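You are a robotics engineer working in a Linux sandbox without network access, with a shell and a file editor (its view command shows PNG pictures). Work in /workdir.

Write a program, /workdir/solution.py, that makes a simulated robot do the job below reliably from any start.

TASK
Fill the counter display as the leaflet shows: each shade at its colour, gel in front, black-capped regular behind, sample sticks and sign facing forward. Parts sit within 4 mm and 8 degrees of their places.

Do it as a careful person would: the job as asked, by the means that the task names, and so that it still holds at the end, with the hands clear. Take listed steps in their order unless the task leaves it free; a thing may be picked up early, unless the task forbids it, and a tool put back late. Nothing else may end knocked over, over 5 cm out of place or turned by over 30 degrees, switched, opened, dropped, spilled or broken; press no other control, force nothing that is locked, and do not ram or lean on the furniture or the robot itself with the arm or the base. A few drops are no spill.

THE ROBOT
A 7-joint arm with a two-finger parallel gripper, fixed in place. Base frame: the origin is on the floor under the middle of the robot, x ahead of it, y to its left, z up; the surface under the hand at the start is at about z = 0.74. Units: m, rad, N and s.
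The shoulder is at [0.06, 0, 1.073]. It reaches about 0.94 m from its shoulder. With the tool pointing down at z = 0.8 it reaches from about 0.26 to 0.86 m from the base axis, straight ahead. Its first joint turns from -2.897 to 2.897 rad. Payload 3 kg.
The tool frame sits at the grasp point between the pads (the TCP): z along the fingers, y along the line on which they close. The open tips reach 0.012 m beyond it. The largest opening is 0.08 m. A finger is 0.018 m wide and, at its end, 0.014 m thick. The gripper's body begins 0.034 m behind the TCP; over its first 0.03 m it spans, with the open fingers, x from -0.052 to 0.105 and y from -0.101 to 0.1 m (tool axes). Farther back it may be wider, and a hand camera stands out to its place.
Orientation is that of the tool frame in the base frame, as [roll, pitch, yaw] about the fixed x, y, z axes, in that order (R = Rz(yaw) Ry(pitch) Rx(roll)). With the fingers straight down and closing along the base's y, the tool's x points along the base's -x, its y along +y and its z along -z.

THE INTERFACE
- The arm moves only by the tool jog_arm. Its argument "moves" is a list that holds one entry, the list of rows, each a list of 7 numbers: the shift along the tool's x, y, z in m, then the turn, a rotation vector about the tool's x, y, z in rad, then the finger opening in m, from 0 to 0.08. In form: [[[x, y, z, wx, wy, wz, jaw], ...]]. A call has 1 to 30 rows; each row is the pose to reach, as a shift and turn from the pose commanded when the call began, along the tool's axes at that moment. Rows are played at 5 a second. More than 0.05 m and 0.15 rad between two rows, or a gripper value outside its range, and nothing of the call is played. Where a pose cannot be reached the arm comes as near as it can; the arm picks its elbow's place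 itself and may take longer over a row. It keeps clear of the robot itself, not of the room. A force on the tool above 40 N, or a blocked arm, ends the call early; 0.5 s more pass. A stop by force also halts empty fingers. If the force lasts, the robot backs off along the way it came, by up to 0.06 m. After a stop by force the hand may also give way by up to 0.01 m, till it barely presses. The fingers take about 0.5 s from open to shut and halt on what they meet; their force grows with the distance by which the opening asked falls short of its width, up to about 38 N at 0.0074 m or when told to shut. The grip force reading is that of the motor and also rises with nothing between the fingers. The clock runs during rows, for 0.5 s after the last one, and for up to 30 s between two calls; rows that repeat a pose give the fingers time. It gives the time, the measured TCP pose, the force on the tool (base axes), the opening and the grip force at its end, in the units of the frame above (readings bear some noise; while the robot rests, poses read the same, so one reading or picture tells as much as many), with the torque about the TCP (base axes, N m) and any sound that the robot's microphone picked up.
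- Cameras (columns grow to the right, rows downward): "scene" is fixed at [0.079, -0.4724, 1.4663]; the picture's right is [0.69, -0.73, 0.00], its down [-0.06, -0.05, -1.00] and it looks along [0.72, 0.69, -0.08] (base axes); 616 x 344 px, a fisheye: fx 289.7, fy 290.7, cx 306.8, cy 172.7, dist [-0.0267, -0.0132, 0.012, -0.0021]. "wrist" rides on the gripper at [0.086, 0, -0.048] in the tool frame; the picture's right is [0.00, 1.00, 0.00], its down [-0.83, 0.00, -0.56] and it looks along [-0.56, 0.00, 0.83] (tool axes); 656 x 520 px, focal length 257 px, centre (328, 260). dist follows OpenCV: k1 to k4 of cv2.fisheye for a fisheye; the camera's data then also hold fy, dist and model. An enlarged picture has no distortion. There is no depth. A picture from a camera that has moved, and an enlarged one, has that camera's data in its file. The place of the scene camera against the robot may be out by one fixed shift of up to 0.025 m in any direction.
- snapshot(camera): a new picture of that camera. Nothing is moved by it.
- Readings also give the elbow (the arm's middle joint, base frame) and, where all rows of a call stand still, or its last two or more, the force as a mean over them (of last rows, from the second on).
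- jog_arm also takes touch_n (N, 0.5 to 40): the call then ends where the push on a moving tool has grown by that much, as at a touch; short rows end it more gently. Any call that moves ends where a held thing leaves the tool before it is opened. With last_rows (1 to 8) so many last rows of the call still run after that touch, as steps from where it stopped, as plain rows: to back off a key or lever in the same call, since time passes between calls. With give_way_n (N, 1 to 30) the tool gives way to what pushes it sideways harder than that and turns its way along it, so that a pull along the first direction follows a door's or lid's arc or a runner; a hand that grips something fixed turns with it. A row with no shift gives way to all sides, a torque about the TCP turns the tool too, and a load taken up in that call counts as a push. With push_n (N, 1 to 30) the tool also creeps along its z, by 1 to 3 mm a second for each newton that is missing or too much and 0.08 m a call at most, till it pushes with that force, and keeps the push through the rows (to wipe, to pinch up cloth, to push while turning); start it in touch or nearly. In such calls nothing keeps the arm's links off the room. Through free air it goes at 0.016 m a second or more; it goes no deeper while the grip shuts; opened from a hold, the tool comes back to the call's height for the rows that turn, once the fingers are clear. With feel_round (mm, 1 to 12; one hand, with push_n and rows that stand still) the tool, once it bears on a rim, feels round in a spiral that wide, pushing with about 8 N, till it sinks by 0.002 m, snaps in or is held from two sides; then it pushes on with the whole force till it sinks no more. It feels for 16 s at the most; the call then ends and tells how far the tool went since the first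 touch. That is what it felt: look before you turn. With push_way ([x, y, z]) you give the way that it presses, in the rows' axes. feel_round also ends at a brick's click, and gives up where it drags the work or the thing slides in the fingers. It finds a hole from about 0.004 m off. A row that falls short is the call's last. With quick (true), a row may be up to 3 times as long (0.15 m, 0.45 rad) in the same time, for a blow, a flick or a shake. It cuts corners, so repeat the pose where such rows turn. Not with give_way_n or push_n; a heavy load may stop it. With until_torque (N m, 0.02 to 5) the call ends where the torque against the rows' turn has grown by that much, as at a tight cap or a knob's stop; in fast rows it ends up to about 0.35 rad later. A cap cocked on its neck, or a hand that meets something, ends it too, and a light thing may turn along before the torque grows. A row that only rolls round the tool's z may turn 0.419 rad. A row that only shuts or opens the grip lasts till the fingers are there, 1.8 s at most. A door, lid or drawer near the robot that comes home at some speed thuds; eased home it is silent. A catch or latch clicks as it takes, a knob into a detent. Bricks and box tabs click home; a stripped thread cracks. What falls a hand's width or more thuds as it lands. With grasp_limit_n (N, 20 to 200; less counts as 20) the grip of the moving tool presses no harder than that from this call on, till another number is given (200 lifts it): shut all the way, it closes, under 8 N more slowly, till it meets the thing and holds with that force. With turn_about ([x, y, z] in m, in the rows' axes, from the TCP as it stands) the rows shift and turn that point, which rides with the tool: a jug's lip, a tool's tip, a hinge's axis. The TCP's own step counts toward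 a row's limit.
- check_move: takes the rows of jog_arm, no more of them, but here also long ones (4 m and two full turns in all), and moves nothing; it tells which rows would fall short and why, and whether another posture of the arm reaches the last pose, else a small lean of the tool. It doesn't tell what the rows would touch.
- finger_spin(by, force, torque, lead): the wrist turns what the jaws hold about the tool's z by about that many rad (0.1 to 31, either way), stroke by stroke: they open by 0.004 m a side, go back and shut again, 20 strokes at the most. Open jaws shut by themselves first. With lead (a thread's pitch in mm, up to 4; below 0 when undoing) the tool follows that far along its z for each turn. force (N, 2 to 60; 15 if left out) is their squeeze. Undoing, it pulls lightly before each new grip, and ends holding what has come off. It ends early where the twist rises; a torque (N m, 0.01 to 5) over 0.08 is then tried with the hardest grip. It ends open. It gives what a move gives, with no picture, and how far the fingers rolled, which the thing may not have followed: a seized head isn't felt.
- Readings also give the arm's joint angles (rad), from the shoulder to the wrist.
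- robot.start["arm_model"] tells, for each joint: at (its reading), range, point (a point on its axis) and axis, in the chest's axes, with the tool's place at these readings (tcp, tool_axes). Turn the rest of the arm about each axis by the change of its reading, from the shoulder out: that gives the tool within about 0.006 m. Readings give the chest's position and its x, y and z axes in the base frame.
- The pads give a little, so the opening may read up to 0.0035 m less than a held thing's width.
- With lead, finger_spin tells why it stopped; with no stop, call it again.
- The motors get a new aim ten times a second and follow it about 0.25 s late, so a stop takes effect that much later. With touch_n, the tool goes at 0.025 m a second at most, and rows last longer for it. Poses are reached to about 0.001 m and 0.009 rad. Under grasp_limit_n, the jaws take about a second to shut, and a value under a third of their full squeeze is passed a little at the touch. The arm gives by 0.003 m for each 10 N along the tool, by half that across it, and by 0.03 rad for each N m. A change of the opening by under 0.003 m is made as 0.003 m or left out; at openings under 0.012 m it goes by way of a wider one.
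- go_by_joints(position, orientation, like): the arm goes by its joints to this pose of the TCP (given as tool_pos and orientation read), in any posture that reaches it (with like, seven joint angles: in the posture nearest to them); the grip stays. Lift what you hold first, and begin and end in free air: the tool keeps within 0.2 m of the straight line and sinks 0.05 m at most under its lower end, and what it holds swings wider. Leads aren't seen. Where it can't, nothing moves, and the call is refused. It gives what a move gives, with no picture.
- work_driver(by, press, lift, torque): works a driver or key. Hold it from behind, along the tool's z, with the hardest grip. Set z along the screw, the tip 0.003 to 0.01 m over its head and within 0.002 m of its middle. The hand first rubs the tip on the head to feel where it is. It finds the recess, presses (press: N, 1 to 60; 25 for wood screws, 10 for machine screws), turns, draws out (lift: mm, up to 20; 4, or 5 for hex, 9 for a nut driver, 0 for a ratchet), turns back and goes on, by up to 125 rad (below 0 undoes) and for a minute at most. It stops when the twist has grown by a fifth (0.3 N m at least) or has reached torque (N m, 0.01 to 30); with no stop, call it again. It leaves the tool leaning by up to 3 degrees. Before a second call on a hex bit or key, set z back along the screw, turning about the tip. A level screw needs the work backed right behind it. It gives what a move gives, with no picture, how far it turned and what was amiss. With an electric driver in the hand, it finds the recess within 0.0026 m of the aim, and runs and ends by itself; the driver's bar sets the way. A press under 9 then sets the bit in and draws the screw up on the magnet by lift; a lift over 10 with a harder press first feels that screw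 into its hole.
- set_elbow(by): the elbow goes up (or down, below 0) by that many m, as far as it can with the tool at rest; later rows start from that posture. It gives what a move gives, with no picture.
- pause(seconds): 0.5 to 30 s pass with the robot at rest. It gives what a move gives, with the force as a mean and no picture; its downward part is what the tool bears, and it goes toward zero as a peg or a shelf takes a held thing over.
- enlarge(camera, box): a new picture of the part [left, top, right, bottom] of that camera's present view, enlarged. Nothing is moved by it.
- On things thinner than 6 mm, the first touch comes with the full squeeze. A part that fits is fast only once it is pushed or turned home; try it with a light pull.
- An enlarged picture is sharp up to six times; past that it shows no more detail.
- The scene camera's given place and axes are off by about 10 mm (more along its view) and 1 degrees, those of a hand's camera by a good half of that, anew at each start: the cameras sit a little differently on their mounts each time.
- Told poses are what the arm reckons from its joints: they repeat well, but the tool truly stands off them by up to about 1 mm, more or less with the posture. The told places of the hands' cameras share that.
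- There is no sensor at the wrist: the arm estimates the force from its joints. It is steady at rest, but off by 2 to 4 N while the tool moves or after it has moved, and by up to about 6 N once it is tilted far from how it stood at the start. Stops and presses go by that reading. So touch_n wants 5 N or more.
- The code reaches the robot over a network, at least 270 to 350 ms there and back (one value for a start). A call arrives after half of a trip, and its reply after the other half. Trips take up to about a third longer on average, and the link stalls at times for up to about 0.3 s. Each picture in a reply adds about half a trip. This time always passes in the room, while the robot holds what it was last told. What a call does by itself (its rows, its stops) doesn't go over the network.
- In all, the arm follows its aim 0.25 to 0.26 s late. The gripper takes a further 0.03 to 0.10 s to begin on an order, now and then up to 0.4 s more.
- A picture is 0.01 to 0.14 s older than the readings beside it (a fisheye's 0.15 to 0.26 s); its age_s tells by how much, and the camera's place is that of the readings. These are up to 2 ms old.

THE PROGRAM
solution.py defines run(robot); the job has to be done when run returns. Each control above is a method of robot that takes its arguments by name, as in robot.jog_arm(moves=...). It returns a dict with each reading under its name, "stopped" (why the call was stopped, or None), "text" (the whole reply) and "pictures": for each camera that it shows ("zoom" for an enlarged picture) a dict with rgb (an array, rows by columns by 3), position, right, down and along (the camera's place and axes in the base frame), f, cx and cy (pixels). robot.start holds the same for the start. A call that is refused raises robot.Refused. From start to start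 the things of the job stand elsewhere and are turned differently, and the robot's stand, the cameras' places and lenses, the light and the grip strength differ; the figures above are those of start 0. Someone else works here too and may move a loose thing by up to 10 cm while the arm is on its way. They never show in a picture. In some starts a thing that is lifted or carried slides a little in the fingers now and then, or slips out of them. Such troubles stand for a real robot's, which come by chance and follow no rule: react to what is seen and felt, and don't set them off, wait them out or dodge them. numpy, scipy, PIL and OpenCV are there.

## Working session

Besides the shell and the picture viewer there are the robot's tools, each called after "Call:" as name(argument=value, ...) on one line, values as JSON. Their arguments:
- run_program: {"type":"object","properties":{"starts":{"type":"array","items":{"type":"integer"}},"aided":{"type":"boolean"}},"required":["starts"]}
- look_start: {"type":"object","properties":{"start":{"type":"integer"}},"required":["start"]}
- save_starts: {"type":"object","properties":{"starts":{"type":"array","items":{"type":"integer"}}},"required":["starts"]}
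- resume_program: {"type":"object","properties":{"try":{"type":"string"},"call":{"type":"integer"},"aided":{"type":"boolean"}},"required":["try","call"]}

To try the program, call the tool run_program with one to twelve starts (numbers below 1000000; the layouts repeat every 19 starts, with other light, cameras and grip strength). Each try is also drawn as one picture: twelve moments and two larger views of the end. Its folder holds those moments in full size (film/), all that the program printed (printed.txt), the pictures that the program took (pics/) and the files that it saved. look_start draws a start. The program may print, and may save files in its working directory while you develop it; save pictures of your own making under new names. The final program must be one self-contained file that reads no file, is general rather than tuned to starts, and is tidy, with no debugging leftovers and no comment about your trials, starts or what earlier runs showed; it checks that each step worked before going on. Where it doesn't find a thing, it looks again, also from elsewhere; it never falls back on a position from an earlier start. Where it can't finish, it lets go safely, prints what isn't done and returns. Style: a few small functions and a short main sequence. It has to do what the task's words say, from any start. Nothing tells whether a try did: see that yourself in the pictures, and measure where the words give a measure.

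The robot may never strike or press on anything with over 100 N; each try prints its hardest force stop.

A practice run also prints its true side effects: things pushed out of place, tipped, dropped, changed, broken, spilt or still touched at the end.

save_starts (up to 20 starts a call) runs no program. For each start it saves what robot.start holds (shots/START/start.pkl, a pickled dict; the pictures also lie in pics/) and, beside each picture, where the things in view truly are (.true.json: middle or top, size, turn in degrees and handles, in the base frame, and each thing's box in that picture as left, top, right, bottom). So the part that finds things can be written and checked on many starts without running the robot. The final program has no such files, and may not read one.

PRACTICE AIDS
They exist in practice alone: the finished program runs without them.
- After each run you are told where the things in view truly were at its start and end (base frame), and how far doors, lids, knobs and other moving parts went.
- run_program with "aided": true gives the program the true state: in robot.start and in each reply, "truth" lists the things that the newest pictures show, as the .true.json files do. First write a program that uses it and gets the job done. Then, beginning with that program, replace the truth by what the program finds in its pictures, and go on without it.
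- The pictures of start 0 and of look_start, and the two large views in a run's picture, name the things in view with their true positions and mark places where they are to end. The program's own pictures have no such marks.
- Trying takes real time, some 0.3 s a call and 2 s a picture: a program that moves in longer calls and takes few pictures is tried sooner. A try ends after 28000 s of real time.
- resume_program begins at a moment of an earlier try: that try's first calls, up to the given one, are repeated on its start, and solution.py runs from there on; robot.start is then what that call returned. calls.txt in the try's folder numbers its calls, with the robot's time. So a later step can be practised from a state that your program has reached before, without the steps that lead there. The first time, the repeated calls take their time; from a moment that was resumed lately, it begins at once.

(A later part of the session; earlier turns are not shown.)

```bash
cd /workdir; cat dev/p/40_find.py dev/p/45_search.py dev/p/50_arm.py dev/p/60_plan.py
```

```text
# ---------------------------------------------------------------- searching pictures

def ring_centres(view):
    """Likely places of the coloured rings in a view, taken to lie halfway up the display."""
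    steps = np.arange(-0.6, 0.6, 2 * MM)
    grid = np.stack(np.meshgrid(steps, steps, [0]), -1)[:, :, 0] + [*view.origin()[:2], COUNTER_Z + 0.039]
    spots = view.pixels(grid)
    radius = 2 * np.hypot(*np.mgrid[-13:14, -13:14])
    ring, hole = np.abs(radius - 19.4) < 2.5, (radius < 14) | (np.abs(radius - 25) < 1)
    found = []
    for shade in SHADES:
        flat = view.at(view.paint(shade) * view.free, spots)
        match = cv2.filter2D(flat, -1, ring / ring.sum() - 2.0 * hole / hole.sum())
        peaks = (match > 0.15) & (match == cv2.dilate(match, np.ones((15, 15))))
        found += [(shade, centre) for centre in grid[peaks][np.argsort(-match[peaks])[:3]]]
    return found


def display_likeness(view, place):
    """How many of the display's rings and bars show their colour if it stands in this place."""
    total = 0.0
    for piece in display_shape()[1:]:
        middle = piece.points.mean(0)
        points = middle + (piece.points - middle) * (0.92 if len(piece.points) > 4 else 0.5)
        spots = view.pixels(carry(place, points))
        total += np.mean(view.at(view.paint(piece.paint), spots) * view.at(view.free, spots))
    return total


def spot_display(view, display):
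    """The display's rough pose in a view, or None."""
    guesses, origin = [], view.origin()
    for (a, p), (b, q) in itertools.combinations(ring_centres(view), 2):
        apart = (COLUMN[b] - COLUMN[a]) * MM
        if apart and abs(norm(q - p) - apart) < 0.004 + 0.06 * apart:
            for y, z, _ in (ROWS["gel"], ROWS["regular"]):
                centre = origin + (p - origin) * (COUNTER_Z + z * MM - origin[2]) / (p[2] - origin[2])
                guesses.append(along(centre, UP, q - p) @ shift(-COLUMN[a] * MM, -y * MM, -z * MM))
    guesses.sort(key=lambda guess: -display_likeness(view, guess))
    fits = [fit([view], display, guess, (8, 8, 4, 0.3, 0.3, 3))[0] for guess in guesses[:3]]
    best = max(fits, key=lambda place: display_likeness(view, place), default=None)
    return best if best is not None and display_likeness(view, best) > 4 else None


def colour_cast(views, display):
    """The gains that make the display's top white."""
    points = carry(display.pose, [(x * MM, y * MM, 0.06) for x in range(-150, 151, 10) for y in (52, 58, 75)])
    rgb = np.vstack([np.column_stack([view.at(view.raw[..., c] * view.free, view.pixels(points)) for c in range(3)])
                     for view in views]).astype(np.float32)
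    rgb = rgb[(rgb.min(1) > 60) & (rgb.max(1) < 245)]
    return np.median(rgb.mean(1, keepdims=True) / rgb, axis=0) if len(rgb) > 10 else np.ones(3, np.float32)



def painted(views, paint, points):
    """For each point, the sum of this paint over the views and the number of views that show it."""
    total = shown = 0
    for view in views:
        spots = view.pixels(points)
        free = view.at(view.free, spots)
        total, shown = total + view.at(view.paint(paint), spots) * free, shown + free
    return total, shown


def likeness(views, thing, places):
    """For each place, how well the thing's large pieces would show their paints there, from 0 to 1."""
    scores, chance = [], np.random.default_rng(0)
    for paint, points in thing.pieces:
        if np.ptp(points[:, 2]) > 15 * MM and np.ptp(points[:, 0]) > 0:
            middle = (points.min(0) + points.max(0)) / 2
            probes = middle + (chance.choice(points, 24) - middle) * chance.uniform(0.45, 0.95, (24, 1))
            total, shown = painted(views, paint, np.array([carry(place, probes) for place in places]))
            scores.append(total.sum(1) / (shown.sum(1) + 3))
    return np.prod(scores, axis=0) ** (1 / len(scores))


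def disc(radius):
    size = 2 * round(radius / CELL) + 1
    return cv2.getStructuringElement(cv2.MORPH_ELLIPSE, (size, size))


class Counter:
    """A map of the counter round the board, with the heights of what must be left alone."""

    def __init__(self, frame, views):
        self.frame, self.corner = frame, np.array([-0.65, -0.45])
        x, y = np.meshgrid(np.arange(650) * CELL + self.corner[0], np.arange(420) * CELL + self.corner[1])
        self.grid = carry(frame, np.dstack([x, y, 0 * x]))
        self.board = self.draw(np.zeros(x.shape, np.float32), frame, board_shape()[:1])
        (wood, shown), (cloth, _) = painted(views, "wood", self.grid), painted(views, "cloth", self.grid)
        cloth = cv2.morphologyEx(np.uint8(cloth > 0.7 * shown), cv2.MORPH_OPEN, disc(0.004))
        hidden = np.uint8((wood < 0.4) & (shown > 0) & (self.board == 0) & (cv2.dilate(cloth, disc(0.02)) == 0))
        bulky = cv2.morphologyEx(hidden, cv2.MORPH_OPEN, disc(0.03))
        self.cloth, self.clutter = cloth * 0.03, np.float32(cv2.dilate(bulky, disc(0.012)) * 0.10)
        self.clutter[y > 0.29] = 1.0

    def cells(self, points):
        """Column and row in the map, and height over the counter."""
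        local = carry(inv(self.frame), points)
        return np.clip((local[..., :2] - self.corner) / CELL, 0, np.array(self.grid.shape[1::-1]) - 1), local[..., 2]

    def at(self, heights, points):
        columns, rows = np.rint(self.cells(points)[0]).astype(int).T
        return self.frame[2, 3] + heights[rows, columns]

    def floor(self, point):
        return self.at(self.board, point)

    def draw(self, heights, place, pieces):
        for piece in pieces:
            cells, z = self.cells(carry(place, piece.points))
            layer = np.zeros_like(heights)
            cv2.fillConvexPoly(layer, cv2.convexHull(np.int32(cells * 16)), float(z.max()), shift=4)
            np.maximum(heights, layer, out=heights)
        return heights


def guesses(views, thing, counter, stances):
    """Poses that put the thing's coloured piece on a patch of its colour, the likeliest first."""
    paint, points = next(piece for piece in thing.pieces if piece.paint not in ("white", "dark"))
    middle, axes = (points.min(0) + points.max(0)) / 2, pose(axes=counter.frame[:3, :3])
    grid = counter.grid[::2, ::2] + UP * carry(stances[0], middle)[2]
    total, shown = painted(views, paint, grid)
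    layer = np.float32(total / (shown + 1))
    layer = cv2.GaussianBlur(layer, (0, 0), 1.2) - 0.7 * cv2.GaussianBlur(layer, (0, 0), 6)
    peaks = (layer > 0.06) & (layer == cv2.dilate(layer, np.ones((5, 5)))) & (counter.clutter[::2, ::2] < 0.05)
    places = [pose(spot, (axes @ stance)[:3, :3]) @ shift(*-middle)
              for spot in grid[peaks][np.argsort(-layer[peaks])[:25]] for stance in stances]
    return [places[k] for k in np.argsort(-likeness(views, thing, places))] if places else []


def spine(thing, place):
    return carry(place, np.outer(np.linspace(0.1, 0.9, 5), UP * thing.length))


def climb(views, thing, place):
    """Slides and turns a guess over the counter to where its paints match best."""
    chance, size = np.random.default_rng(0), np.ptp(thing.points, axis=0).max()
    for spread in (0.1, 0.05, 0.025):
        centre = shift(*carry(place, (0, 0, thing.length / 2)))
        steps = chance.normal(size=(60, 3)) * spread * (1, 1, lean_of(place) > 0.5 or size > 0.2)
        places = [place] + [centre @ shift(x * size, y * size) @ turn(z=2 * a) @ inv(centre) @ place for x, y, a in steps]
        place = places[np.argmax(likeness(views, thing, places))]
    return place


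def refit(views, thing, place, counter, others):
    """Fits a part that rests near this place; gives its pose and the share of its outline that was seen."""
    standing = lean_of(place) < 0.5
    lean, yaw = {"sign": (2, 4), "stick": (2, 0.3)}.get(thing.kind, (0.2, 0.1)) if standing else (5, 8)
    if standing:
        place = raised(place, counter.floor(place[:3, 3]) - place[2, 3])
    return fit(views, thing, place, (8, 8, 0.3 if standing else 3, lean, lean, yaw), others,
               pivot=shift(*carry(place, (0, 0, thing.length / 2))), reaches=(10, 6, 3, 2, 1.5, 1),
               floor=COUNTER_Z + (0.028 if standing and not thing.bottle else 0))


def find(views, thing, counter, others):
    """The pose of a part that stands or lies anywhere on the counter, and how well it matches."""
    rest = 16.5 * MM if thing.bottle else 3 * MM
    lying = [turn(z=a) @ shift(z=rest + BOARD / 2) @ turn(x=side * np.pi / 2)
             for a in np.arange(16) * np.pi / 8 for side in ((1,) if thing.bottle else (1, -1))]
    taken = np.array([point for other in others for point in spine(other, other.pose)])
    best = None, 0.0
    for stances in ([shift(z=BOARD / 2 if thing.bottle else BOARD)], lying):
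        tried = []
        for guess in guesses(views, thing, counter, stances):
            line = spine(thing, guess)
            if len(tried) == 8 or best[1] > 0.6:
                break
            if norm(taken[:, None] - line, axis=2).min() > 0.017 and all(np.abs(line - old).max() > 0.025 for old in tried):
                tried.append(line)
                place, share = refit(views, thing, climb(views, thing, guess), counter, others)
                best = max(best, (place, np.sqrt(share * likeness(views, thing, [place])[0])), key=lambda pair: pair[1])
    return best


# ---------------------------------------------------------------- the arm

class Trouble(Exception):
    """A step did not go as planned."""


def hand_at(frame, position, heading=0.0, tilt=0.0):
    """A tool pose in a frame.  Heading 0 looks along the frame's y; tilt swings the fingers that way."""
    return frame @ shift(*position) @ turn(z=heading) @ turn(x=tilt) @ along((0, 0, 0), -UP, (0, -1, 0))


def wrist_range(angle):
    return (angle + rad(135)) % (2 * np.pi) - rad(135)


def heading_of(tool):
    """The hand's heading, counted so that going from one to another keeps the wrist in its range."""
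    radial = np.arctan2(tool[1, 3], tool[0, 3])
    return radial + wrist_range(np.arctan2(-tool[0, 1], tool[1, 1]) - radial)


def path(corners, step=0.04, angle=0.12, rest=0):
    """Evenly spaced poses from corner to corner, without the first; each corner is held for some rows."""
    poses = []
    for start, end in zip(corners, corners[1:]):
        spin, way = heading_of(end) - heading_of(start), end[:3, 3] - start[:3, 3]
        swing = to_vector(inv(start) @ turn(z=-spin) @ end)[3:]
        count = int(max(norm(way) / step, (abs(spin) + norm(swing)) / angle)) + 1
        poses += [pose(start[:3, 3] + way * s, (turn(z=spin * s) @ start @ turn(*swing * s))[:3, :3])
                  for s in np.arange(1, count + 1) / count] + [end] * rest
    return poses


class Arm:
    """The robot's controls, in poses of the base frame."""

    def __init__(self, robot):
        self.robot, self.jaw = robot, 0.08
        self.read(robot.start)
        self.aim, self.eye = self.pose, Eye(self.pose, robot.start["pictures"]["wrist"])
        self.shoulder = np.add(robot.start["chest position"], robot.start["arm_model"]["point"][0])

    def read(self, reply):
        self.pose = pose(reply["tool_pos"], Rotation.from_euler("xyz", reply["orientation"]).as_matrix())
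        self.width, self.force, self.stopped = reply["width"], np.array(reply["wrist_force"]), reply["stopped"]
        #D self.joints = np.array(reply["joint angles"])

    def rows(self, poses):
        return [[[*map(float, to_vector(inv(self.aim) @ p)), float(self.jaw)] for p in poses]]

    def move(self, *targets, step=0.04, angle=0.12, rest=1, pressing=False, **options):
        """Goes through the poses; tells whether nothing stopped it."""
        poses = path([self.aim, *targets], step, angle, rest)
        for k in range(0, len(poses), 30):
            part = poses[k:k + 30]
            self.read(self.robot.jog_arm(moves=self.rows(part), **options))
            off = to_vector(inv(part[-1]) @ self.pose)
            # The servo's steady offset is taken into the aim, but only half of its scatter.
            trust = 1 if self.stopped else 0 if pressing else 1 if norm(off[:3]) > 1.5 * MM else 0.5
            self.aim = part[-1] @ from_vector(off * trust)
            if self.stopped:
                return False
        return True

    def go(self, *targets, **options):
        if not self.move(*targets, **options):
            raise Trouble(f"the arm was stopped ({self.stopped})")

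    def grip(self, jaw, **options):
        self.jaw = float(np.clip(jaw, 0, 0.08))
        self.read(self.robot.jog_arm(moves=self.rows([self.aim] * 3), **options))

    def reaches(self, *targets):
        poses = path([self.aim, *targets], 0.3, 0.9)[:30]
        return "would fall short" not in self.robot.check_move(moves=self.rows(poses))["text"]

    def wrist(self, tool):
        """Where the forearm meets the wrist, and the forearm's way from there with the elbow up."""
        flange = carry(tool, (0, 0, -0.207))
        centre = flange + 0.088 * along(flange, tool[:3, 2], self.shoulder - flange)[:3, 0]
        line, length = along(centre, unit(self.shoulder - centre), UP), norm(self.shoulder - centre)
        bend = np.arccos(np.clip((0.0476 + length ** 2) / (0.7856 * length), -1, 1)) + 0.2
        return line @ turn(y=bend)

    def points(self, tool, hand):
        """The hand's points at this pose, and points under the wrist and forearm."""
        belly = carry(self.wrist(tool), BELLY) - 0.06 * UP
        return np.vstack([carry(tool, hand), belly])

    def strain(self, tool):
        """How awkward a pose is: near full stretch, near the end of the wrist's turn, or bent back."""
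        wrist = self.wrist(tool)
        stretch, local = norm(wrist[:3, 3] - self.shoulder), inv(tool) @ wrist
        twists = np.array([np.arctan2(local[1, 3], local[0, 3]), heading_of(tool) - np.arctan2(tool[1, 3], tool[0, 3])])
        twist = np.abs(wrist_range(twists) - rad(45)).max()
        bent = np.arctan2(local[:2, 2] @ unit(local[:2, 3]), -local[2, 2])
        if stretch > 0.716 or twist > rad(158):
            return np.inf
        return 2 * ramp(stretch, 0.68, 0.716) ** 2 + ramp(twist, rad(125), rad(158)) + 2 * ramp(bent, 0.25, -0.6)

    def look(self, points=None, margin=0.012):
        """A new view: the whole picture, or enlarged round these points."""
        if points is None:
            return View(self.eye, self.robot.snapshot(camera="wrist")["pictures"]["wrist"], self.width)
        lens = self.robot.start["pictures"]["wrist"]
        size = np.array(lens["rgb"].shape[1::-1])
        local = carry(inv(self.pose @ self.eye.on_tool @ self.eye.error), points)
        depth = np.maximum(local[:, 2:], 0.02)
        spots, room = local[:, :2] / depth * lens["f"] + [lens["cx"], lens["cy"]], margin / depth * lens["f"]
        low, high = np.maximum((spots - room).min(0), 0), np.minimum((spots + room).max(0), size)
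        half = np.clip(np.max((high - low) / size), 1 / 6, 0.9) * size / 2
        middle = np.clip((low + high) / 2, half, size - half)
        window = [int(round(v)) for v in (*(middle - half), *(middle + half))]
        return View(self.eye, self.robot.enlarge(camera="wrist", box=window)["pictures"]["zoom"], self.width)



# ---------------------------------------------------------------- choosing grasps and ways

Grasp = namedtuple("Grasp", "tool width cost")  # the tool's pose in the part's frame
Plan = namedtuple("Plan", "grasp goal cost")
GAP_TO_TAKE, GAP_TO_LEAVE = 12 * MM, 4 * MM


class Relief:
    """The heights of all that stands on the counter."""

    def __init__(self, counter, things):
        self.counter, self.grown = counter, {}
        self.heights = counter.draw(counter.clutter.copy(), counter.frame, board_shape())
        for thing in things:
            counter.draw(self.heights, thing.pose, steps_shape() if thing.kind == "display" else thing.pieces)

    def lifts(self, points, margins):
        """For each margin, how far the points must rise to clear everything by that much."""
        cells, z = self.counter.cells(points)
        columns, rows = np.rint(cells).astype(int).T
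        for margin in margins:
            if margin not in self.grown:
                grown = cv2.dilate(self.heights, disc(margin))
                self.grown[margin] = grown + np.where(grown > 0.01, margin, 1.5 * MM)
            yield np.max(self.grown[margin][rows, columns] - z)

    def crowding(self, points):
        """A cost that grows as the points near something, or reach into the cloth."""
        tight = [lift > 0 for lift in self.lifts(points, (0, 2 * MM, 4 * MM, 8 * MM, 14 * MM))]
        cells, z = self.counter.cells(points)
        columns, rows = np.rint(cells).astype(int).T
        return np.inf if tight[0] else np.dot(tight[1:], (1.5, 0.8, 0.4, 0.2)) + 0.05 * np.sum(self.counter.cloth[rows, columns] > z)


def upright(thing):
    return lean_of(thing.pose) < 0.5


def standing_grasps(thing):
    if thing.kind == "sign":
        # Near one end, so that the camera looks down that edge at the foot's corner.
        return [Grasp(hand_at(np.eye(4), (side * 0.06, 0, 0.126), side * np.pi / 2, rad(tilt)), 3 * MM, abs(tilt) / 30)
                for side in (-1, 1) for tilt in (0, 10, 20, -10)]
    if thing.kind == "stick":
        return [Grasp(hand_at(np.eye(4), (0, 0, 0.089), 0, rad(tilt)), 12 * MM, abs(tilt - 20) / 30) for tilt in range(10, 56, 5)]
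    return [Grasp(hand_at(np.eye(4), (0, 0, thing.length - 0.010), rad(heading), rad(tilt)), 19 * MM, abs(tilt - 8) / 40)
            for heading in range(0, 360, 15) for tilt in range(-32, 49, 8)]


def lying_grasps(thing, to_stand):
    """Grasps across a lying part: slanting over its top end to stand it up, or any that shifts it."""
    level = inv(thing.pose) @ along(thing.pose[:3, 3], thing.pose[:3, 2], np.cross(thing.pose[:3, 2], UP))
    top = (thing.length - 0.015, 19 * MM if thing.bottle else 12 * MM)
    if to_stand:
        choices = itertools.product([top], (0,), (40, 45, 50), (0,), (0,))
    else:
        choices = itertools.product([top, (0.015, 33 * MM if thing.bottle else 12 * MM)], (0, 1), range(45, 136, 15),
                                    range(-24, 25, 8) if thing.bottle else (0,), (0, -15, 15, -30, 30) if thing.bottle else (0,))
    return [Grasp(hand_at(level @ shift(0, -up * MM, at) @ turn(y=rad(skew)), (0, 0, 0), rad(roll), rad(slant))
                  @ turn(z=flip * np.pi), width, up / 10 + abs(roll) / 24 + abs(skew) / 12 + abs(slant - 90) / 90 * (not to_stand))
            for (at, width), flip, slant, roll, skew in choices for up in (0, 3, 6, 9)]


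def best_plans(arm, relief, thing, grasps, goals):
    """Pairs of a grasp and a goal that suit the arm and leave room at both ends, the best first."""
    def cost(tool, opening):
        strain = arm.strain(tool)
        return strain + relief.crowding(arm.points(tool, hand_points(opening))) if strain < np.inf else strain

    takes = [(grasp.cost + cost(thing.pose @ grasp.tool, grasp.width + GAP_TO_TAKE), grasp) for grasp in grasps]
    plans = []
    for take, grasp in sorted(takes, key=lambda pair: pair[0]):
        if take < min([np.inf] + [plan.cost + 0.5 for plan in plans]):
            plans += [Plan(grasp, goal, take + extra + cost(goal @ grasp.tool, grasp.width + GAP_TO_LEAVE))
                      for goal, extra in goals(grasp)]
    return sorted((plan for plan in plans if plan.cost < np.inf), key=lambda plan: plan.cost)


def route(arm, relief, start, end, hand, margin):
    """The corners of the lowest clear way: up, across (maybe round by the front) and down."""
    level = max(start[2, 3], end[2, 3])
    first, last = raised(start, level - start[2, 3]), raised(end, level - end[2, 3])
    frame, ways = relief.counter.frame, []
    for front in (None, 0.0, -0.15):
        corners = [first, last]
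        if front is not None:
            corners[1:1] = [shift(*frame[:3, 1] * min(front - carry(inv(frame), p[:3, 3])[1], 0)) @ p for p in corners]
        points = np.vstack([arm.points(p, hand) for p in [first] + path(corners, 0.015)])
        lift = max(*relief.lifts(points, [margin]), 0)
        ways.append((lift + 0.02 * (front is not None), [raised(p, lift) for p in corners] + [end]))
    return min(ways, key=lambda way: way[0])[1]
```

```bash
cd /workdir; cat dev/p/70_job.py; cat dev/x_log.py; cat dev/common.py; cat dev/show.py
```

```text
# ---------------------------------------------------------------- the job

# Places of the hand over the board, with heading and tilt: to see the counter, and to calibrate the camera.
SURVEY = [((0, -0.08, 0.3), 0, 0.2), ((-0.22, -0.13, 0.27), 0, 0), ((-0.29, 0.02, 0.27), 0.2, 0),
          ((0.22, -0.13, 0.27), 0, 0), ((0.27, -0.02, 0.27), -0.4, 0.1)]
CALIBRATION = [((0, 0, 0.25), 1.4, 0), ((0, 0, 0.25), -1.4, 0), ((0, -0.06, 0.22), 0, 0.5)]
# Offsets along and across the row at which a foot is tried on its hole, in units of the hole's play.
TRIES = [(0, 0), (0, -1), (0, 1), (0, 0), (1, -2), (-1, 2), (0, 0), (-1, -1), (1, 1), (0, 0), (0, -3), (0, 3)] * 2
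YAWS = np.arange(24) * np.pi / 12


class Job:
    """The arm, and what is known of the counter and the parts."""

    def __init__(self, robot):
        self.arm, self.display, self.counter = Arm(robot), Thing("display"), None
        self.parts = [Thing("sign")] + [Thing(kind, shade) for kind in ("stick", "regular", "gel") for shade in SHADES]
        self.held, self.grip = None, None  # the part in the fingers, and its pose in the tool's frame

    def others(self, *leave_out):
        return [thing for thing in [self.display] + self.parts if thing.pose is not None and thing not in leave_out]

    def rim(self, part):
        """The part's pose with its foot at the mouth of its hole."""
        y, z, _ = ROWS[part.kind]
        return self.display.pose @ shift(COLUMN.get(part.shade, 0) * MM, y * MM, z * MM)

    def seat(self, part):
        return raised(self.rim(part), -ROWS[part.kind][2] * MM)

    # Looking

    def views_from(self, stops):
        views = []
        for stop in stops:
            self.travel(hand_at(self.counter.frame if self.counter else self.display.pose, *stop))
            if self.arm.jaw < 0.08:
                self.arm.grip(0.08)
            views.append(self.arm.look())
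        return views

    def find_display(self):
        arm = self.arm
        view, azimuth = View(arm.eye, arm.robot.start["pictures"]["wrist"], arm.width), np.arctan2(*arm.pose[1::-1, 3])
        for swing in (0, -0.5, 0.5, -1, 1, -1.5, 1.5, None):
            self.display.pose = spot_display(view, self.display)
            if self.display.pose is not None or swing is None:
                return self.display.pose is not None
            arm.go(hand_at(turn(z=azimuth + swing - np.pi / 2), (0, 0.44, COUNTER_Z + 0.34)))
            view = arm.look()

    def calibrate(self, views):
        """Learns the camera's true place on the hand, and its colour cast, from the display."""
        display = self.display
        self.arm.eye.gain = colour_cast(views, display)
        for view in views:
            view.develop()
        display.pose, share = fit(views, display, display.pose, (10, 10, 6, 0.1, 0.1, 2), reaches=(10, 8, 6, 4, 3, 2, 1, 1),
                                  calibrate=True)
        #D note('display', mmdeg(display.pose), share, 'eye', mmdeg(self.arm.eye.error)); keep('cal', views, [display])
        return share > 0.6

    def find_parts(self, views):
        """Maps the counter and finds every part that is not yet in the display."""
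        self.counter = Counter(self.counter.frame if self.counter else self.display.pose, views)
        for part in self.parts:
            if not part.seated:
                place, match = find(views, part, self.counter, self.others(part))
                part.pose = place if match > 0.5 else None
                #D if match < 0.65 or lean_of(place) > 0.2: note('  found', part.name, match, None if place is None else mmdeg(inv(self.counter.frame) @ place))
        #D keep('survey', views, self.others())

    def look_again(self, part):
        """Fits a resting part in a close view; tells how far it is from where it was thought to be."""
        view = self.arm.look(carry(part.pose, part.points), 0.02)
        place, share = refit([view], part, part.pose, self.counter, self.others(part))
        moved = np.abs(spine(part, place) - spine(part, part.pose)).max()
        #D note('  look', share, mmdeg(inv(part.pose) @ place)); part.pose = place; keep('look', [view], [part])
        part.pose = place if share > 0.45 else None
        if part.pose is None:
            raise Trouble(f"the {part.name} is not where it was")
        return moved

    def measure_held(self):
        """Fits the display and the held part in one view."""
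        part, display = self.held, self.display
        near = carry(self.arm.pose @ self.grip, part.points)
        view = self.arm.look(np.vstack([near, carry(self.rim(part), [(-0.06, -0.03, 0), (0.06, -0.03, 0)])]))
        part.pose, share = fit([view], part, view.tool @ self.grip, (3, 0.5, 3, 0.4, 4, 0.4), pivot=view.tool)
        place, seen = fit([view], display, display.pose, (1.5, 1.5, 0.7, 0.2, 0.2, 0.4), self.others(display), reaches=(3, 2, 1, 1))
        #D note('  held', share, mmdeg(inv(view.tool) @ part.pose @ inv(self.grip)), 'display', seen, mmdeg(inv(display.pose) @ place)[:3])
        display.pose, self.grip = place, inv(view.tool) @ part.pose
        #D keep('held', [view], [part, display])

    # Moving

    def travel(self, target):
        corners = [target]
        if self.counter:
            hand = hand_points(round(max(self.arm.width, self.arm.jaw), 3))
            if self.held:
                hand = np.vstack([hand, carry(self.grip, crust(*zip(self.held.points.min(0) / MM, self.held.points.max(0) / MM)))])
            relief = Relief(self.counter, self.others(self.held))
            corners = route(self.arm, relief, self.arm.aim, target, hand, 0.012 if self.held else 0.016)
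        self.arm.go(*corners, step=0.03 if self.held else 0.04, rest=2)

    def bring(self, place, **options):
        """Moves the held part to a pose; gives how high above it the foot ends."""
        self.arm.move(place @ inv(self.grip), **options)
        return (self.arm.pose @ self.grip - place)[2, 3]

    def take(self, part, grasp):
        arm = self.arm
        self.travel(raised(part.pose @ grasp.tool, 0.05))
        if self.look_again(part) > 6 * MM:
            raise Trouble(f"the {part.name} has shifted")
        tool, arm.jaw = part.pose @ grasp.tool, grasp.width + GAP_TO_TAKE
        arm.go(raised(tool, 0.045), rest=3)
        arm.go(tool, step=0.005, touch_n=9)
        arm.grip(0)
        #D note('  grip', arm.width * 1000, arm.force, arm.joints)
        if abs(arm.width - grasp.width + MM) > min(4 * MM, 0.5 * grasp.width):
            raise Trouble(f"the fingers missed the {part.name}")
        self.held, self.grip = part, inv(grasp.tool)

    def release(self):
        part = self.held
        part.pose, self.held = self.arm.pose @ self.grip, None
        self.arm.grip(max(self.arm.width + GAP_TO_LEAVE + MM, 0.014))

    def set_down(self, goal):
        self.travel(raised(goal, 0.012) @ inv(self.grip))
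        short = self.bring(raised(goal, -0.01), step=1.5 * MM, touch_n=6)
        #D note('  set down', short * 1000 - 10)
        self.release()

    def enter(self, mouth):
        """Tries the held part's foot on a hole and lowers it to the bottom; tells whether it got there."""
        part, lead = self.held, np.eye(4)
        if part.kind == "sign":  # the corner under the camera goes in first, and guides the rest
            corner = -0.12 * np.sign(self.grip[0, 0])
            lead = shift(corner * 0.985) @ turn(y=np.sign(corner) * rad(3)) @ shift(-corner)
        self.bring(raised(mouth @ lead, 4 * MM), step=0.01, rest=2)
        short = self.bring(raised(mouth @ lead, -3 * MM), step=MM, rest=2, pressing=True)
        #D note('  try', mmdeg(inv(self.rim(part)) @ mouth)[:2], 'end', mmdeg(inv(mouth @ lead) @ self.arm.pose @ self.grip), self.arm.force)
        if short > 1.5 * MM:
            return False
        if part.kind == "sign":
            self.bring(raised(mouth, -4 * MM), step=MM, angle=0.004, touch_n=12)
            #D note('  level', mmdeg(inv(mouth) @ self.arm.pose @ self.grip), self.arm.force)
        short = self.bring(raised(mouth, -(ROWS[part.kind][2] + 5) * MM), step=MM, touch_n=7)
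        #D note('  bottom', mmdeg(inv(mouth) @ self.arm.pose @ self.grip), self.arm.force)
        return short < 8 * MM

    def insert(self, goal):
        part = self.held
        spin = pose(axes=(inv(self.seat(part)) @ goal)[:3, :3])
        hover, play = 0.04 if part.kind == "stick" else 0.014, (1.0 if part.bottle else 0.35) * MM
        self.travel(raised(self.rim(part) @ spin, hover) @ inv(self.grip))
        for k, (x, y) in enumerate(TRIES):
            if not (x or y):
                if k:
                    self.bring(raised(self.rim(part) @ spin, hover), rest=3)
                self.measure_held()
            if self.enter(self.rim(part) @ shift(x * play, y * play) @ spin):
                self.release()
                part.seated = True
                return
            self.bring(raised(self.rim(part) @ spin, 7 * MM), step=0.004)
        raise Trouble(f"the {part.name} does not go in")

    # Deciding

    def spots(self, part, count, avoid=None):
        """The roomiest places on the counter in front of the board, each with a cost."""
        counter = self.counter
        places = [counter.frame @ shift(x, y) for x in np.arange(-0.3, 0.31, 0.04) for y in (-0.16, -0.2, -0.24)]
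        taken = counter.grid[Relief(counter, self.others(part)).heights + counter.cloth > 0.012][::7]
        if avoid is not None:
            taken = np.vstack([taken, avoid])
        rooms = [norm(taken[:, :2] - place[:2, 3], axis=1).min() for place in places]
        return [(places[k], 20 * max(0.12 - rooms[k], 0)) for k in np.argsort(rooms)[::-1][:count] if rooms[k] > 0.055]

    def moves(self, part, aside=False, avoid=None):
        """The moves that would bring a part on, the most direct first: grasps, goals and how to finish."""
        spots, ahead = self.spots(part, 4, avoid), self.display.pose[:3, 1]

        def seats(grasp):
            goals = [self.seat(part) @ turn(z=yaw) for yaw in (YAWS if part.bottle else [0])]
            return [(goal, part.bottle * (1 + (goal @ grasp.tool)[:3, 0] @ ahead)) for goal in goals]

        def standing(_):
            return [(spot @ turn(z=yaw), cost) for spot, cost in spots for yaw in YAWS[::2]]

        def lying(_):
            """With the top end to the arm's left, from where it is easily stood up."""
            axis, middle = part.pose[:3, 2], carry(part.pose, (0, 0, part.length / 2))
            centred = shift(-middle[0], -middle[1], -carry(part.pose, part.points)[:, 2].min()) @ part.pose
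            return [(shift(*spot[:3, 3]) @ turn(z=np.arctan2(*spot[1::-1, 3]) + rad(100) - np.arctan2(*axis[1::-1])) @ centred, cost)
                    for spot, cost in spots]

        if upright(part):
            return [(standing_grasps(part), standing, self.set_down) if aside else (standing_grasps(part), seats, self.insert)]
        return [(lying_grasps(part, True), *((standing, self.set_down) if part.bottle else (seats, self.insert))),
                (lying_grasps(part, False), lying, self.set_down)]

    def choose(self, part, grasps, goals, ignored=()):
        """The best plan that the arm can follow, or None."""
        plans = best_plans(self.arm, Relief(self.counter, self.others(part, *ignored)), part, grasps, goals)
        for plan in plans[:16]:
            take, leave = part.pose @ plan.grasp.tool, plan.goal @ plan.grasp.tool
            #D note(part.name, len(plans), plan.cost, 'take', brief(inv(self.counter.frame) @ take), 'leave', brief(inv(self.counter.frame) @ leave))
            if self.arm.reaches(raised(take, 0.05), take, raised(take, 0.05), raised(leave, 0.06), leave):
                return plan
        return None

    def advance(self, part, aside=False, avoid=None):
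        """Makes one move with a part, if there is room for one."""
        for grasps, goals, finish in self.moves(part, aside, avoid):
            plan = self.choose(part, grasps, goals)
            if plan:
                self.take(part, plan.grasp)
                finish(plan.goal)
                return True
        return False

    def make_room(self, part):
        """Sets aside a loose bottle that is in the way of the part's next move."""
        loose = [other for other in self.others(part) if other.bottle and not other.seated]
        for grasps, goals, _ in self.moves(part):
            plan = self.choose(part, grasps, goals, loose)
            if plan:
                swept = self.arm.points(part.pose @ plan.grasp.tool, hand_points(plan.grasp.width + GAP_TO_TAKE))
                low = swept[swept[:, 2] < COUNTER_Z + 0.1]
                loose.sort(key=lambda other: norm(swept[:, None] - spine(other, other.pose), axis=2).min())
                #D note('make room', [other.name for other in loose[:3]])
                return any(self.advance(other, True, low) for other in loose[:3])
        return False

    def recover(self):
        """Sets down what is still held and clears the hand."""
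        if self.held and self.arm.width < 1.5 * MM:
            self.held.pose, self.held = None, None
        if self.held:
            spot, _ = self.spots(self.held, 1)[0]
            place = self.arm.aim @ self.grip
            self.set_down(shift(*(spot - place)[:2, 3], COUNTER_Z - carry(place, self.held.points)[:, 2].min()) @ place)
        elif self.arm.jaw == 0:
            self.arm.grip(self.arm.width + GAP_TO_TAKE)
        self.arm.move(raised(self.arm.aim, max(COUNTER_Z + 0.22 - self.arm.aim[2, 3], 0)))

    def fill(self, part):
        """Gets one part into its place, by as many moves as that takes."""
        for _ in range(10):
            try:
                if part.pose is None:
                    self.find_parts(self.views_from(SURVEY))
                if part.pose is None or not (self.advance(part) or self.make_room(part)):
                    #D note('GIVE UP', part.name)
                    return
                if part.seated:
                    return
            except Trouble as trouble:
                print(trouble)
                #D note('TROUBLE', trouble)
                self.recover()


def run(robot):
    job = Job(robot)
    if job.find_display():
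        views = job.views_from(CALIBRATION + SURVEY)
        job.calibrate(views)
        job.find_parts(views)
        for part in job.parts:
            job.fill(part)
        job.travel(hand_at(job.display.pose, (0, -0.15, 0.25), 0, 0.3))
        #D keep('end', [job.arm.look()], job.others())
    print("not done:", [part.name for part in job.parts if not part.seated])


import pickle, time
np.set_printoptions(precision=2,suppress=True,linewidth=200)
LOG=open('log.txt','w'); KEPT=[]; CALLS=[0,None]
def mmdeg(T): v=to_vector(T); return np.r_[v[:3]*1000,np.degrees(v[3:])]
def note(*a): print(f'[{CALLS[0]}]',*[f'{x:.2f}' if isinstance(x,(float,np.floating)) else x for x in a],file=LOG,flush=True)
def keep(tag,views,things,**kw):
    import zlib
    V=[dict(png=cv2.imencode('.png',v.raw)[1],told=v.told,f=v.f,centre=v.centre,width=2*abs(v.fingers[0].points[0,1])+0.001) for v in views]
    with open('kept.pkl','ab') as f: pickle.dump(dict(tag=tag,call=CALLS[0],views=V,eye=dict(views[0].eye.__dict__),things=[(t.kind,t.shade,t.pose) for t in things],truth=CALLS[1],**kw),f)
class Counted:
    def __init__(s,r): s.r=r; s.start=r.start; s.Refused=r.Refused
    def __getattr__(s,n):
        def f(**k):
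            CALLS[0]+=1; r=getattr(s.r,n)(**k)
            if r.get('truth'): CALLS[1]=r['truth']
            if n!='check_move' and ((r.get('stopped') and 'as much as was asked' not in r['stopped']) or 'ound' in r['text']): note('  !',n,(r.get('stopped') or '')[:150],[l for l in r['text'].splitlines() if 'ound' in l])
            return r
        return f
_run=run
def run(robot):
    t=time.process_time(); _run(Counted(robot)); note('end cpu',time.process_time()-t)
def brief(T):
    z=T[:3,2]; return '(%.0f %.0f %.0f h%.0f t%.0f>%.0f)'%(*T[:3,3]*1000,np.degrees(np.arctan2(-T[1,1],-T[0,1])),np.degrees(np.arccos(-z[2])),np.degrees(np.arctan2(-z[0],z[1])))
import glob,pickle,sys,time,json
exec(''.join(open(f).read() for f in sorted(glob.glob('/workdir/dev/p/*.py'))))
from PIL import Image
np.set_printoptions(precision=2,suppress=True,linewidth=200)
def toolpose(r): return pose(r['tool_pos'],Rotation.from_euler('xyz',r['orientation']).as_matrix())
def pic(r): return list(r['pictures'].values())[0]
def mmdeg(T): v=to_vector(T); return np.r_[v[:3]*1000,np.degrees(v[3:])]
def overlay(view,things,crop=None,scale=1,floor=0,others=()):
    im=cv2.resize(view.raw,None,fx=scale,fy=scale,interpolation=cv2.INTER_CUBIC); allp=[]
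    for t in things:
        for paint,P,N in outline_points(view,t,t.pose,[o for o in list(things)+list(others) if o is not t],floor):
            U=(view.pixels(carry(t.pose,P))+.5)*scale-.5; allp.append(U)
            for u in U: cv2.circle(im,tuple(np.rint(u*16).astype(int)),12,(255,0,0) if paint not in('pink','orange') else (0,255,255),-1,cv2.LINE_AA,4)
    if crop and allp:
        U=np.vstack(allp); c=(U.min(0)+U.max(0))/2
        im=cv2.getRectSubPix(im,crop,tuple(map(float,np.rint(c))))
    return im
def sheet(ims,cols,name='dev/m.png',rot=True):
    h=max(i.shape[0] for i in ims);w=max(i.shape[1] for i in ims)
    S=np.zeros((h*((len(ims)+cols-1)//cols),w*cols,3),np.uint8)
    for j,i in enumerate(ims): S[j//cols*h:j//cols*h+i.shape[0],j%cols*w:j%cols*w+i.shape[1]]=i[::-1,::-1] if rot else i
    Image.fromarray(S).save('/workdir/'+name)
def survey_data(s):
    d=pickle.load(open(f'/workdir/runs/006_start{s}/out.pkl','rb'))
    eye=Eye(toolpose(d['start']),d['start']['pictures']['wrist'])
    cal=[View(eye,pic(r),0.08) for n,r in d['out'] if n=='cal']
    D=Thing('display'); D.pose=spot_display(cal[0],D)
    eye.gain=colour_cast(cal,D)
    for v in cal: v.develop()
    D.pose,q=fit(cal,D,D.pose,(10,10,6,0.3,0.3,2),reaches=(6,4,3,2,1,1),calibrate=True)
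    truth={t['name']:t for n,r in [(0,d['start'])]+d['out'] for t in r['truth']}
    return d,eye,D,q,truth
def load(name):
    d=pickle.load(open('/workdir/'+name,'rb')); eye=Eye.__new__(Eye); eye.__dict__.update(d['eye'])
    def up(v):
        if isinstance(v,dict) and v.get('view'):
            T=v['told']; return View(eye,dict(rgb=v['rgb'],position=T[:3,3],right=T[:3,0],down=T[:3,1],along=T[:3,2],f=v['f'],cx=v['centre'][0]+.5,cy=v['centre'][1]+.5),v['width'])
        if isinstance(v,list): return [up(x) for x in v]
        if isinstance(v,dict): return {k:up(x) for k,x in v.items()}
        return v
    d=up(d); d['eye']=eye; return d
_S=None
def sur(s,names=('sur',)):
    global _S
    _S=_S or pickle.load(open('/workdir/dev/sur.pkl','rb')); c=_S[s]
    eye=Eye.__new__(Eye); eye.__dict__.update(c['eye']); D=Thing('display'); D.pose=c['D']
    return [View(eye,p,0.08) for n,p in c['pics'] if n in names],D,c['truth']
def ortho(V,F,z=0,xr=(-.6,.6),yr=(-.45,.4),step=.002):
    g=np.stack(np.meshgrid(np.arange(*xr,step),np.arange(*yr,step)[::-1],[z]),-1)[:,:,0]; W=carry(F,g)
    best=np.full(g.shape[:2],9.);out=np.zeros(g.shape,np.uint8)
    for v in V:
        u=v.pixels(W); d=norm(W-v.origin(),axis=-1); ok=(v.at(v.free,u)>0)&(d<best); best[ok]=d[ok]
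        for c in range(3): out[...,c][ok]=v.at(v.raw[...,c],u)[ok]
    for x in np.arange(-.6,.61,.1):
        for y in np.arange(-.4,.41,.1): cv2.circle(out,(int((x-xr[0])/step),int((yr[1]-y)/step)),2,(255,0,0),-1)
    return out
def kept(run):
    f=open(glob.glob(f'/workdir/runs/{run}*/kept.pkl')[0],'rb'); out=[]
    while True:
        try: d=pickle.load(f)
        except EOFError: return out
        out.append(d)
def unpack(d,eye=None):
    if eye is None: eye=Eye.__new__(Eye); eye.__dict__.update(d['eye'])
    V=[]
    for v in d['views']:
        T=v['told']; V.append(View(eye,dict(rgb=cv2.imdecode(v['png'],1),position=T[:3,3],right=T[:3,0],down=T[:3,1],along=T[:3,2],f=v['f'],cx=v['centre'][0]+.5,cy=v['centre'][1]+.5),v['width']))
    th=[]
    for k,s,p in d['things']: t=Thing(k,s); t.pose=p; th.append(t)
    return V,th
exec(open('/workdir/dev/common.py').read())
# show.py run cols scale call call ...
K=kept(sys.argv[1]); cols=int(sys.argv[2]); sc=float(sys.argv[3]); ims=[]
for c in sys.argv[4:]:
    for d in K:
        if str(d['call'])==c:
            V,th=unpack(d)
            for v in V: ims.append(overlay(v,[t for t in th if t.pose is not None],scale=sc))
sheet(ims,cols)
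```

View /workdir/start0/pics/000_wrist.png

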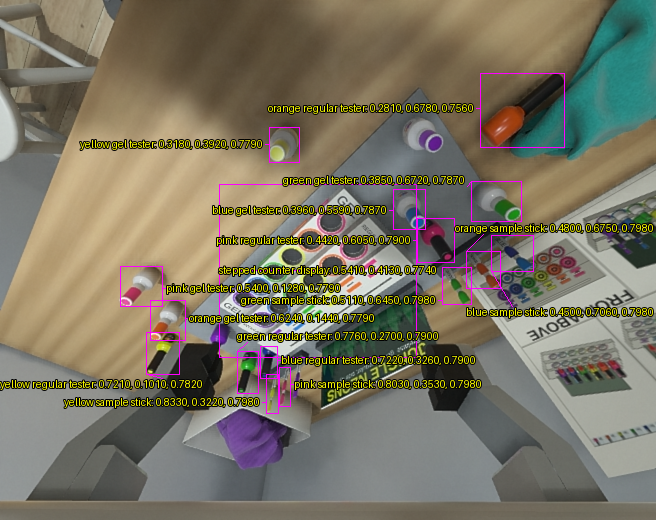

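```bash
cd /workdir; ls runs/010_start15 runs/010_start15/film; head -c 5000 runs/010_start15/log.txt; echo; ls runs; cat dev/truths.py
```

```text
runs/010_start15:
calls.txt
film
film.png
kept.pkl
log.txt
pics
printed.txt
solution.py

runs/010_start15/film:
00_0s.png
01_28s.png
02_71s.png
03_96s.png
04_124s.png
05_186s.png
06_237s.png
07_333s.png
08_415s.png
09_516s.png
10_714s.png
11_769s.png
[16] display [ 625.96 -138.13  739.75   -0.02   -0.05  -89.89] 0.86 eye [-1.63  0.14  0.06  0.13 -0.35  0.53]
[16]   found pink gel 0.63 [ 191.46 -211.27   -0.07   -0.     -0.      0.  ]
[16]   found yellow gel 0.63 [-205.28  -64.28    8.24   -0.02   -0.02    0.  ]
[16] sign 5 0.00 take (60 153 134 h90 t0>24) leave (60 67 170 h90 t0>107)
[19]   look 0.93 [-0.14 -1.19  0.18 -0.08  0.18  0.03]
[22]   grip 3.00 [ 0.4 -2.  -0.6] [-0.19  0.84 -0.11  1.32  0.11  0.99 -1.9 ]
[24]   held 0.82 [ 0.62  0.58 -2.16 -0.1   1.39 -0.13] display 0.93 [ 0.13 -0.28 -0.01]
[26]   try [0. 0.] end [-0.66  0.5  -2.43  0.1   0.46 -0.18] [ 1.5 -1.2  0.5]
[27]   level [ 1.73  0.18 -3.55 -0.12 -0.07 -0.07] [ 0.3 -4.7  2.5]
[28]   bottom [ 1.92 -0.38 -6.51 -0.12  0.44 -0.01] [ 1.2 -2.8 -0.5]
[31]   try [ 0.   -0.35] end [-0.45  0.74 -2.81  0.21  0.17 -0.13] [ 1.2 -1.4 -0.5]
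[32]   level [-0.1  -0.23 -3.79 -0.12 -0.02 -0.01] [ 2.8 -2.  -1.4]
[33]   bottom [-0.26 -0.66 -9.87 -0.12  0.38  0.1 ] [ 3.2 -1.4  1.2]
[36]   try [0.   0.35] end [ 0.45  0.48 -3.64  0.1  -0.34 -0.01] [ 2.6 -1.2 -0.8]
[37]   level [ 0.37 -0.8  -5.   -0.25 -0.42 -0.01] [ 2.1  0.3 -1.2]
[38]   bottom [ -0.13  -0.16 -10.03   0.11   0.33   0.1 ] [ 0.7 -1.3 -1.3]
[41]   held 0.77 [-0.14  0.02 -0.57 -0.01 -2.72 -0.01] display 0.93 [-0.22  0.14  0.12]
[43]   try [0. 0.] end [ 0.66 -0.83 -3.32 -0.17 -0.36  0.14] [ 1.2 -4.2 -2.5]
[44]   level [ 1.31 -0.44 -4.33 -0.05 -0.21 -0.04] [-0.3 -3.5 -1.4]
[45]   bottom [  0.13  -0.11 -13.73  -0.17  -0.21  -0.04] [-0.4 -1.4 -0.7]
[46] pink stick 3 1.84 take (228 142 97 h0 t21>0) leave (-110 32 133 h0 t20>0)
[49]   look 0.90 [ 0.61  0.55  0.03  2.03 -0.28  0.01]
[52]   grip 12.20 [ 0.8 -2.4 -1.2] [-0.36  0.94 -0.17  1.36  0.6   0.55 -0.91]
[55]   held 0.95 [ 2.17  0.58 -1.9  -0.09 -1.76  0.03] display 0.98 [0.1  0.11 0.12]
[57]   try [0. 0.] end [-0.37 -0.02 -2.91  0.15 -0.13 -0.19] [ 1.1 -1.1 -1.1]
[58]   bottom [ -0.15  -0.05 -15.91   0.15  -0.13  -0.19] [ 0.1 -1.1  2.9]
[59] orange stick 4 2.21 take (-228 143 97 h-0 t21>-0) leave (-66 32 133 h0 t20>0)
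[62]   look 0.89 [ 0.21  0.1   0.06  2.27  0.04 -0.  ]
[65]   grip 12.20 [ 2.5 -2.  -2.6] [ 0.3   0.7  -0.16  1.86  0.13  0.19  0.06]
[68]   held 0.97 [ 1.94  0.64 -1.48 -0.17 -2.02  0.05] display 0.98 [-0.69 -0.23 -0.88]
[70]   try [0. 0.] end [ 0.23 -0.29 -2.4  -0.04 -0.08 -0.27] [ 1.6 -2.2 -1. ]
[71]   bottom [  0.75   0.07 -15.6    0.07  -0.08  -0.33] [ 0.3 -1.5 -0.5]
[72] yellow stick 4 0.84 take (271 143 97 h0 t16>1) leave (-22 32 132 h0 t15>0)
[75]   look 0.83 [-0.1  -1.92  0.04  1.81 -0.22  0.01]
[78]   grip 12.20 [ 2.6 -2.  -1.4] [ 2.17 -1.18 -2.45  1.12 -0.61  0.78 -0.33]
[81]   held 0.95 [ 2.48  0.65  0.08 -0.15 -3.24  0.03] display 0.98 [0.34 0.19 0.55]
[83]   try [0. 0.] end [-0.16 -0.34 -3.25 -0.09  0.16 -0.01] [ 1.6 -0.6 -1.1]
[84]   bottom [  0.25  -0.25 -15.25  -0.09   0.16  -0.01] [ 0.9  0.5 -1.6]
[85] green stick 3 0.77 take (-185 143 97 h-0 t16>-1) leave (22 32 133 h0 t15>0)
[88]   look 0.87 [-0.05 -0.95  0.07  1.46  0.3  -0.02]
[91]   grip 12.20 [ 1.  -0.7 -1.4] [ 0.66  0.83 -0.62  1.75  0.85  0.49 -0.45]
[93]   held 0.94 [ 2.64  0.62 -0.88 -0.14 -2.56  0.03] display 0.98 [0.28 0.15 0.14]
[95]   try [0. 0.] end [0.12 0.82 0.5  0.06 0.22 0.  ] [ 1.6 -2.5  6. ]
[98]   try [ 0.   -0.35] end [ 0.54 -0.03 -2.7   0.06 -0.18  0.03] [ 1.3 -1.5 -0.4]
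[99]   bottom [  0.53   0.07 -15.6    0.06  -0.23   0.02] [ 1.8 -2.5 -0.9]
[100] blue stick 4 0.77 take (-271 143 97 h-0 t16>-1) leave (66 33 133 h0 t15>0)
[103]   look 0.93 [ 0.05 -0.05  0.07  2.23  0.2  -0.01]
[106]   grip 12.20 [ 1.6 -0.5 -1.6] [ 0.76  0.85 -0.61  1.72  0.78  0.46 -0.27]
[109]   held 0.88 [ 2.95  0.59 -1.21 -0.17 -1.78  0.04] display 0.97 [-0.26 -0.43 -0.63]
[111]   try [-0. -0.] end [ 0.43  0.78  0.48  0.12 -0.27 -0.01] [ 2.6 -1.7  4.8]
[114]   try [ 0.   -0.35] end [-0.44 -0.22 -3.   -0.17  0.25  0.4 ] [ 2.3 -1.6 -1.5]
[115]   bottom [ -0.14  -0.51 -15.8   -0.17   0.25   0.4 ] [ 2.4 -0.8 -0.1]
[116] purple stick 2 2.36 take (185 143 97 h0 t26>0) leave (110 32 132 h0 t25>0)
[119]   look 0.75 [-0.26 -1.51  0.04  2.01 -0.11  0.  ]
[122]   grip 12.20 [ 1.4 -2.4 -2.1] [ 2.21 -0.97 -2.58  1.55 -0.48  0.32 -0.26]
[124]   held 0.95 [ 2.41  0.56 -0.07 -0.13 -2.19  0.05] display 0.97 [-0.    0.19 -0.08]
[126]   try [0. 0.] end [0.32 1.49 0.76 0.24 0.13 0.22] [ 2.4 -1.4  5.9]
[129]   try [ 0.   -0.35] end [0.03 0.75 0.36 0.24 0.12 0.21] [ 1.7 -1.9  7.5]
[132]   try [0.   0.35] end [-0.49  0.08  0.27  0.07  0.12 -0.31] [ 1.1 -1.3  5.4]
[135]   held 0.96 [ 0.86  0.17 -0.44 -0.01 -0.58  0.  ] display 0.96 [-0.24 -0.18  0.01]
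[137]   try [0. 0.] end [ 0.32 -0.57 -2.51 -0.14 -0.1   0.1 ] [ 1.3 -2.6 -1.7]
[138]   bottom [  0.53  -0.47 -15.52  -0.02  -0.1    0.1 ] [ 1.9 -3.5  0.6]
[139] pink regular 85 0.01 take (-205 66 82 h-60 t8>-60) leave (-110 -8 110 h0 t8>1)
[142]   look 0.91 [-0.12 -0.64 -0.02 -0.08 -0.02  0.  ]
[145]   grip 17.80 [ 0.5 -1.4 -0.9] [ 2.57 -0.79 -2.38  1.86 -0.94  0.82  1.76]
[147]   held 0.81 [ 0.5
002_start1
003_start15
004_start5
005_start11
006_start0
006_start12
006_start13
006_start14
006_start17
006_start18
006_start2
006_start3
006_start6
006_start7
006_start8
006_start9
007_start9
008_start9
009_start15
010_start14
010_start15
010_start9
import pickle, numpy as np, json
names=set()
for s in range(19):
    T={}
    for c in('scene','wrist'):
        J=json.load(open(f'shots/{s}/pics/000_{c}.true.json'))
        for t in J['things']: T[t['name']]=t
    names|=set(T)
    D=T.get('stepped counter display')
    a=np.radians(D['yaw']);R=np.array([[np.cos(a),np.sin(a)],[-np.sin(a),np.cos(a)]])
    print(s,D['centre'],D['yaw'],len(T))
    out=[]
    for n,t in sorted(T.items()):
        if 'tester' in n:
            p=R@(np.array(t['centre'][:2])-D['centre'][:2])
            out.append(f"{n[:2]}{n.split()[1][0].upper()}({p[0]*1000:.0f},{p[1]*1000:.0f}{',T%d y%d'%(t['tilt'],(t['yaw']-D['yaw']+180)%360-180) if t['tilt']>3 else ''})")
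        elif 'display' not in n and 'stick' not in n: print('   ',t)
    print('   ',' '.join(out))
print(sorted(names))
```

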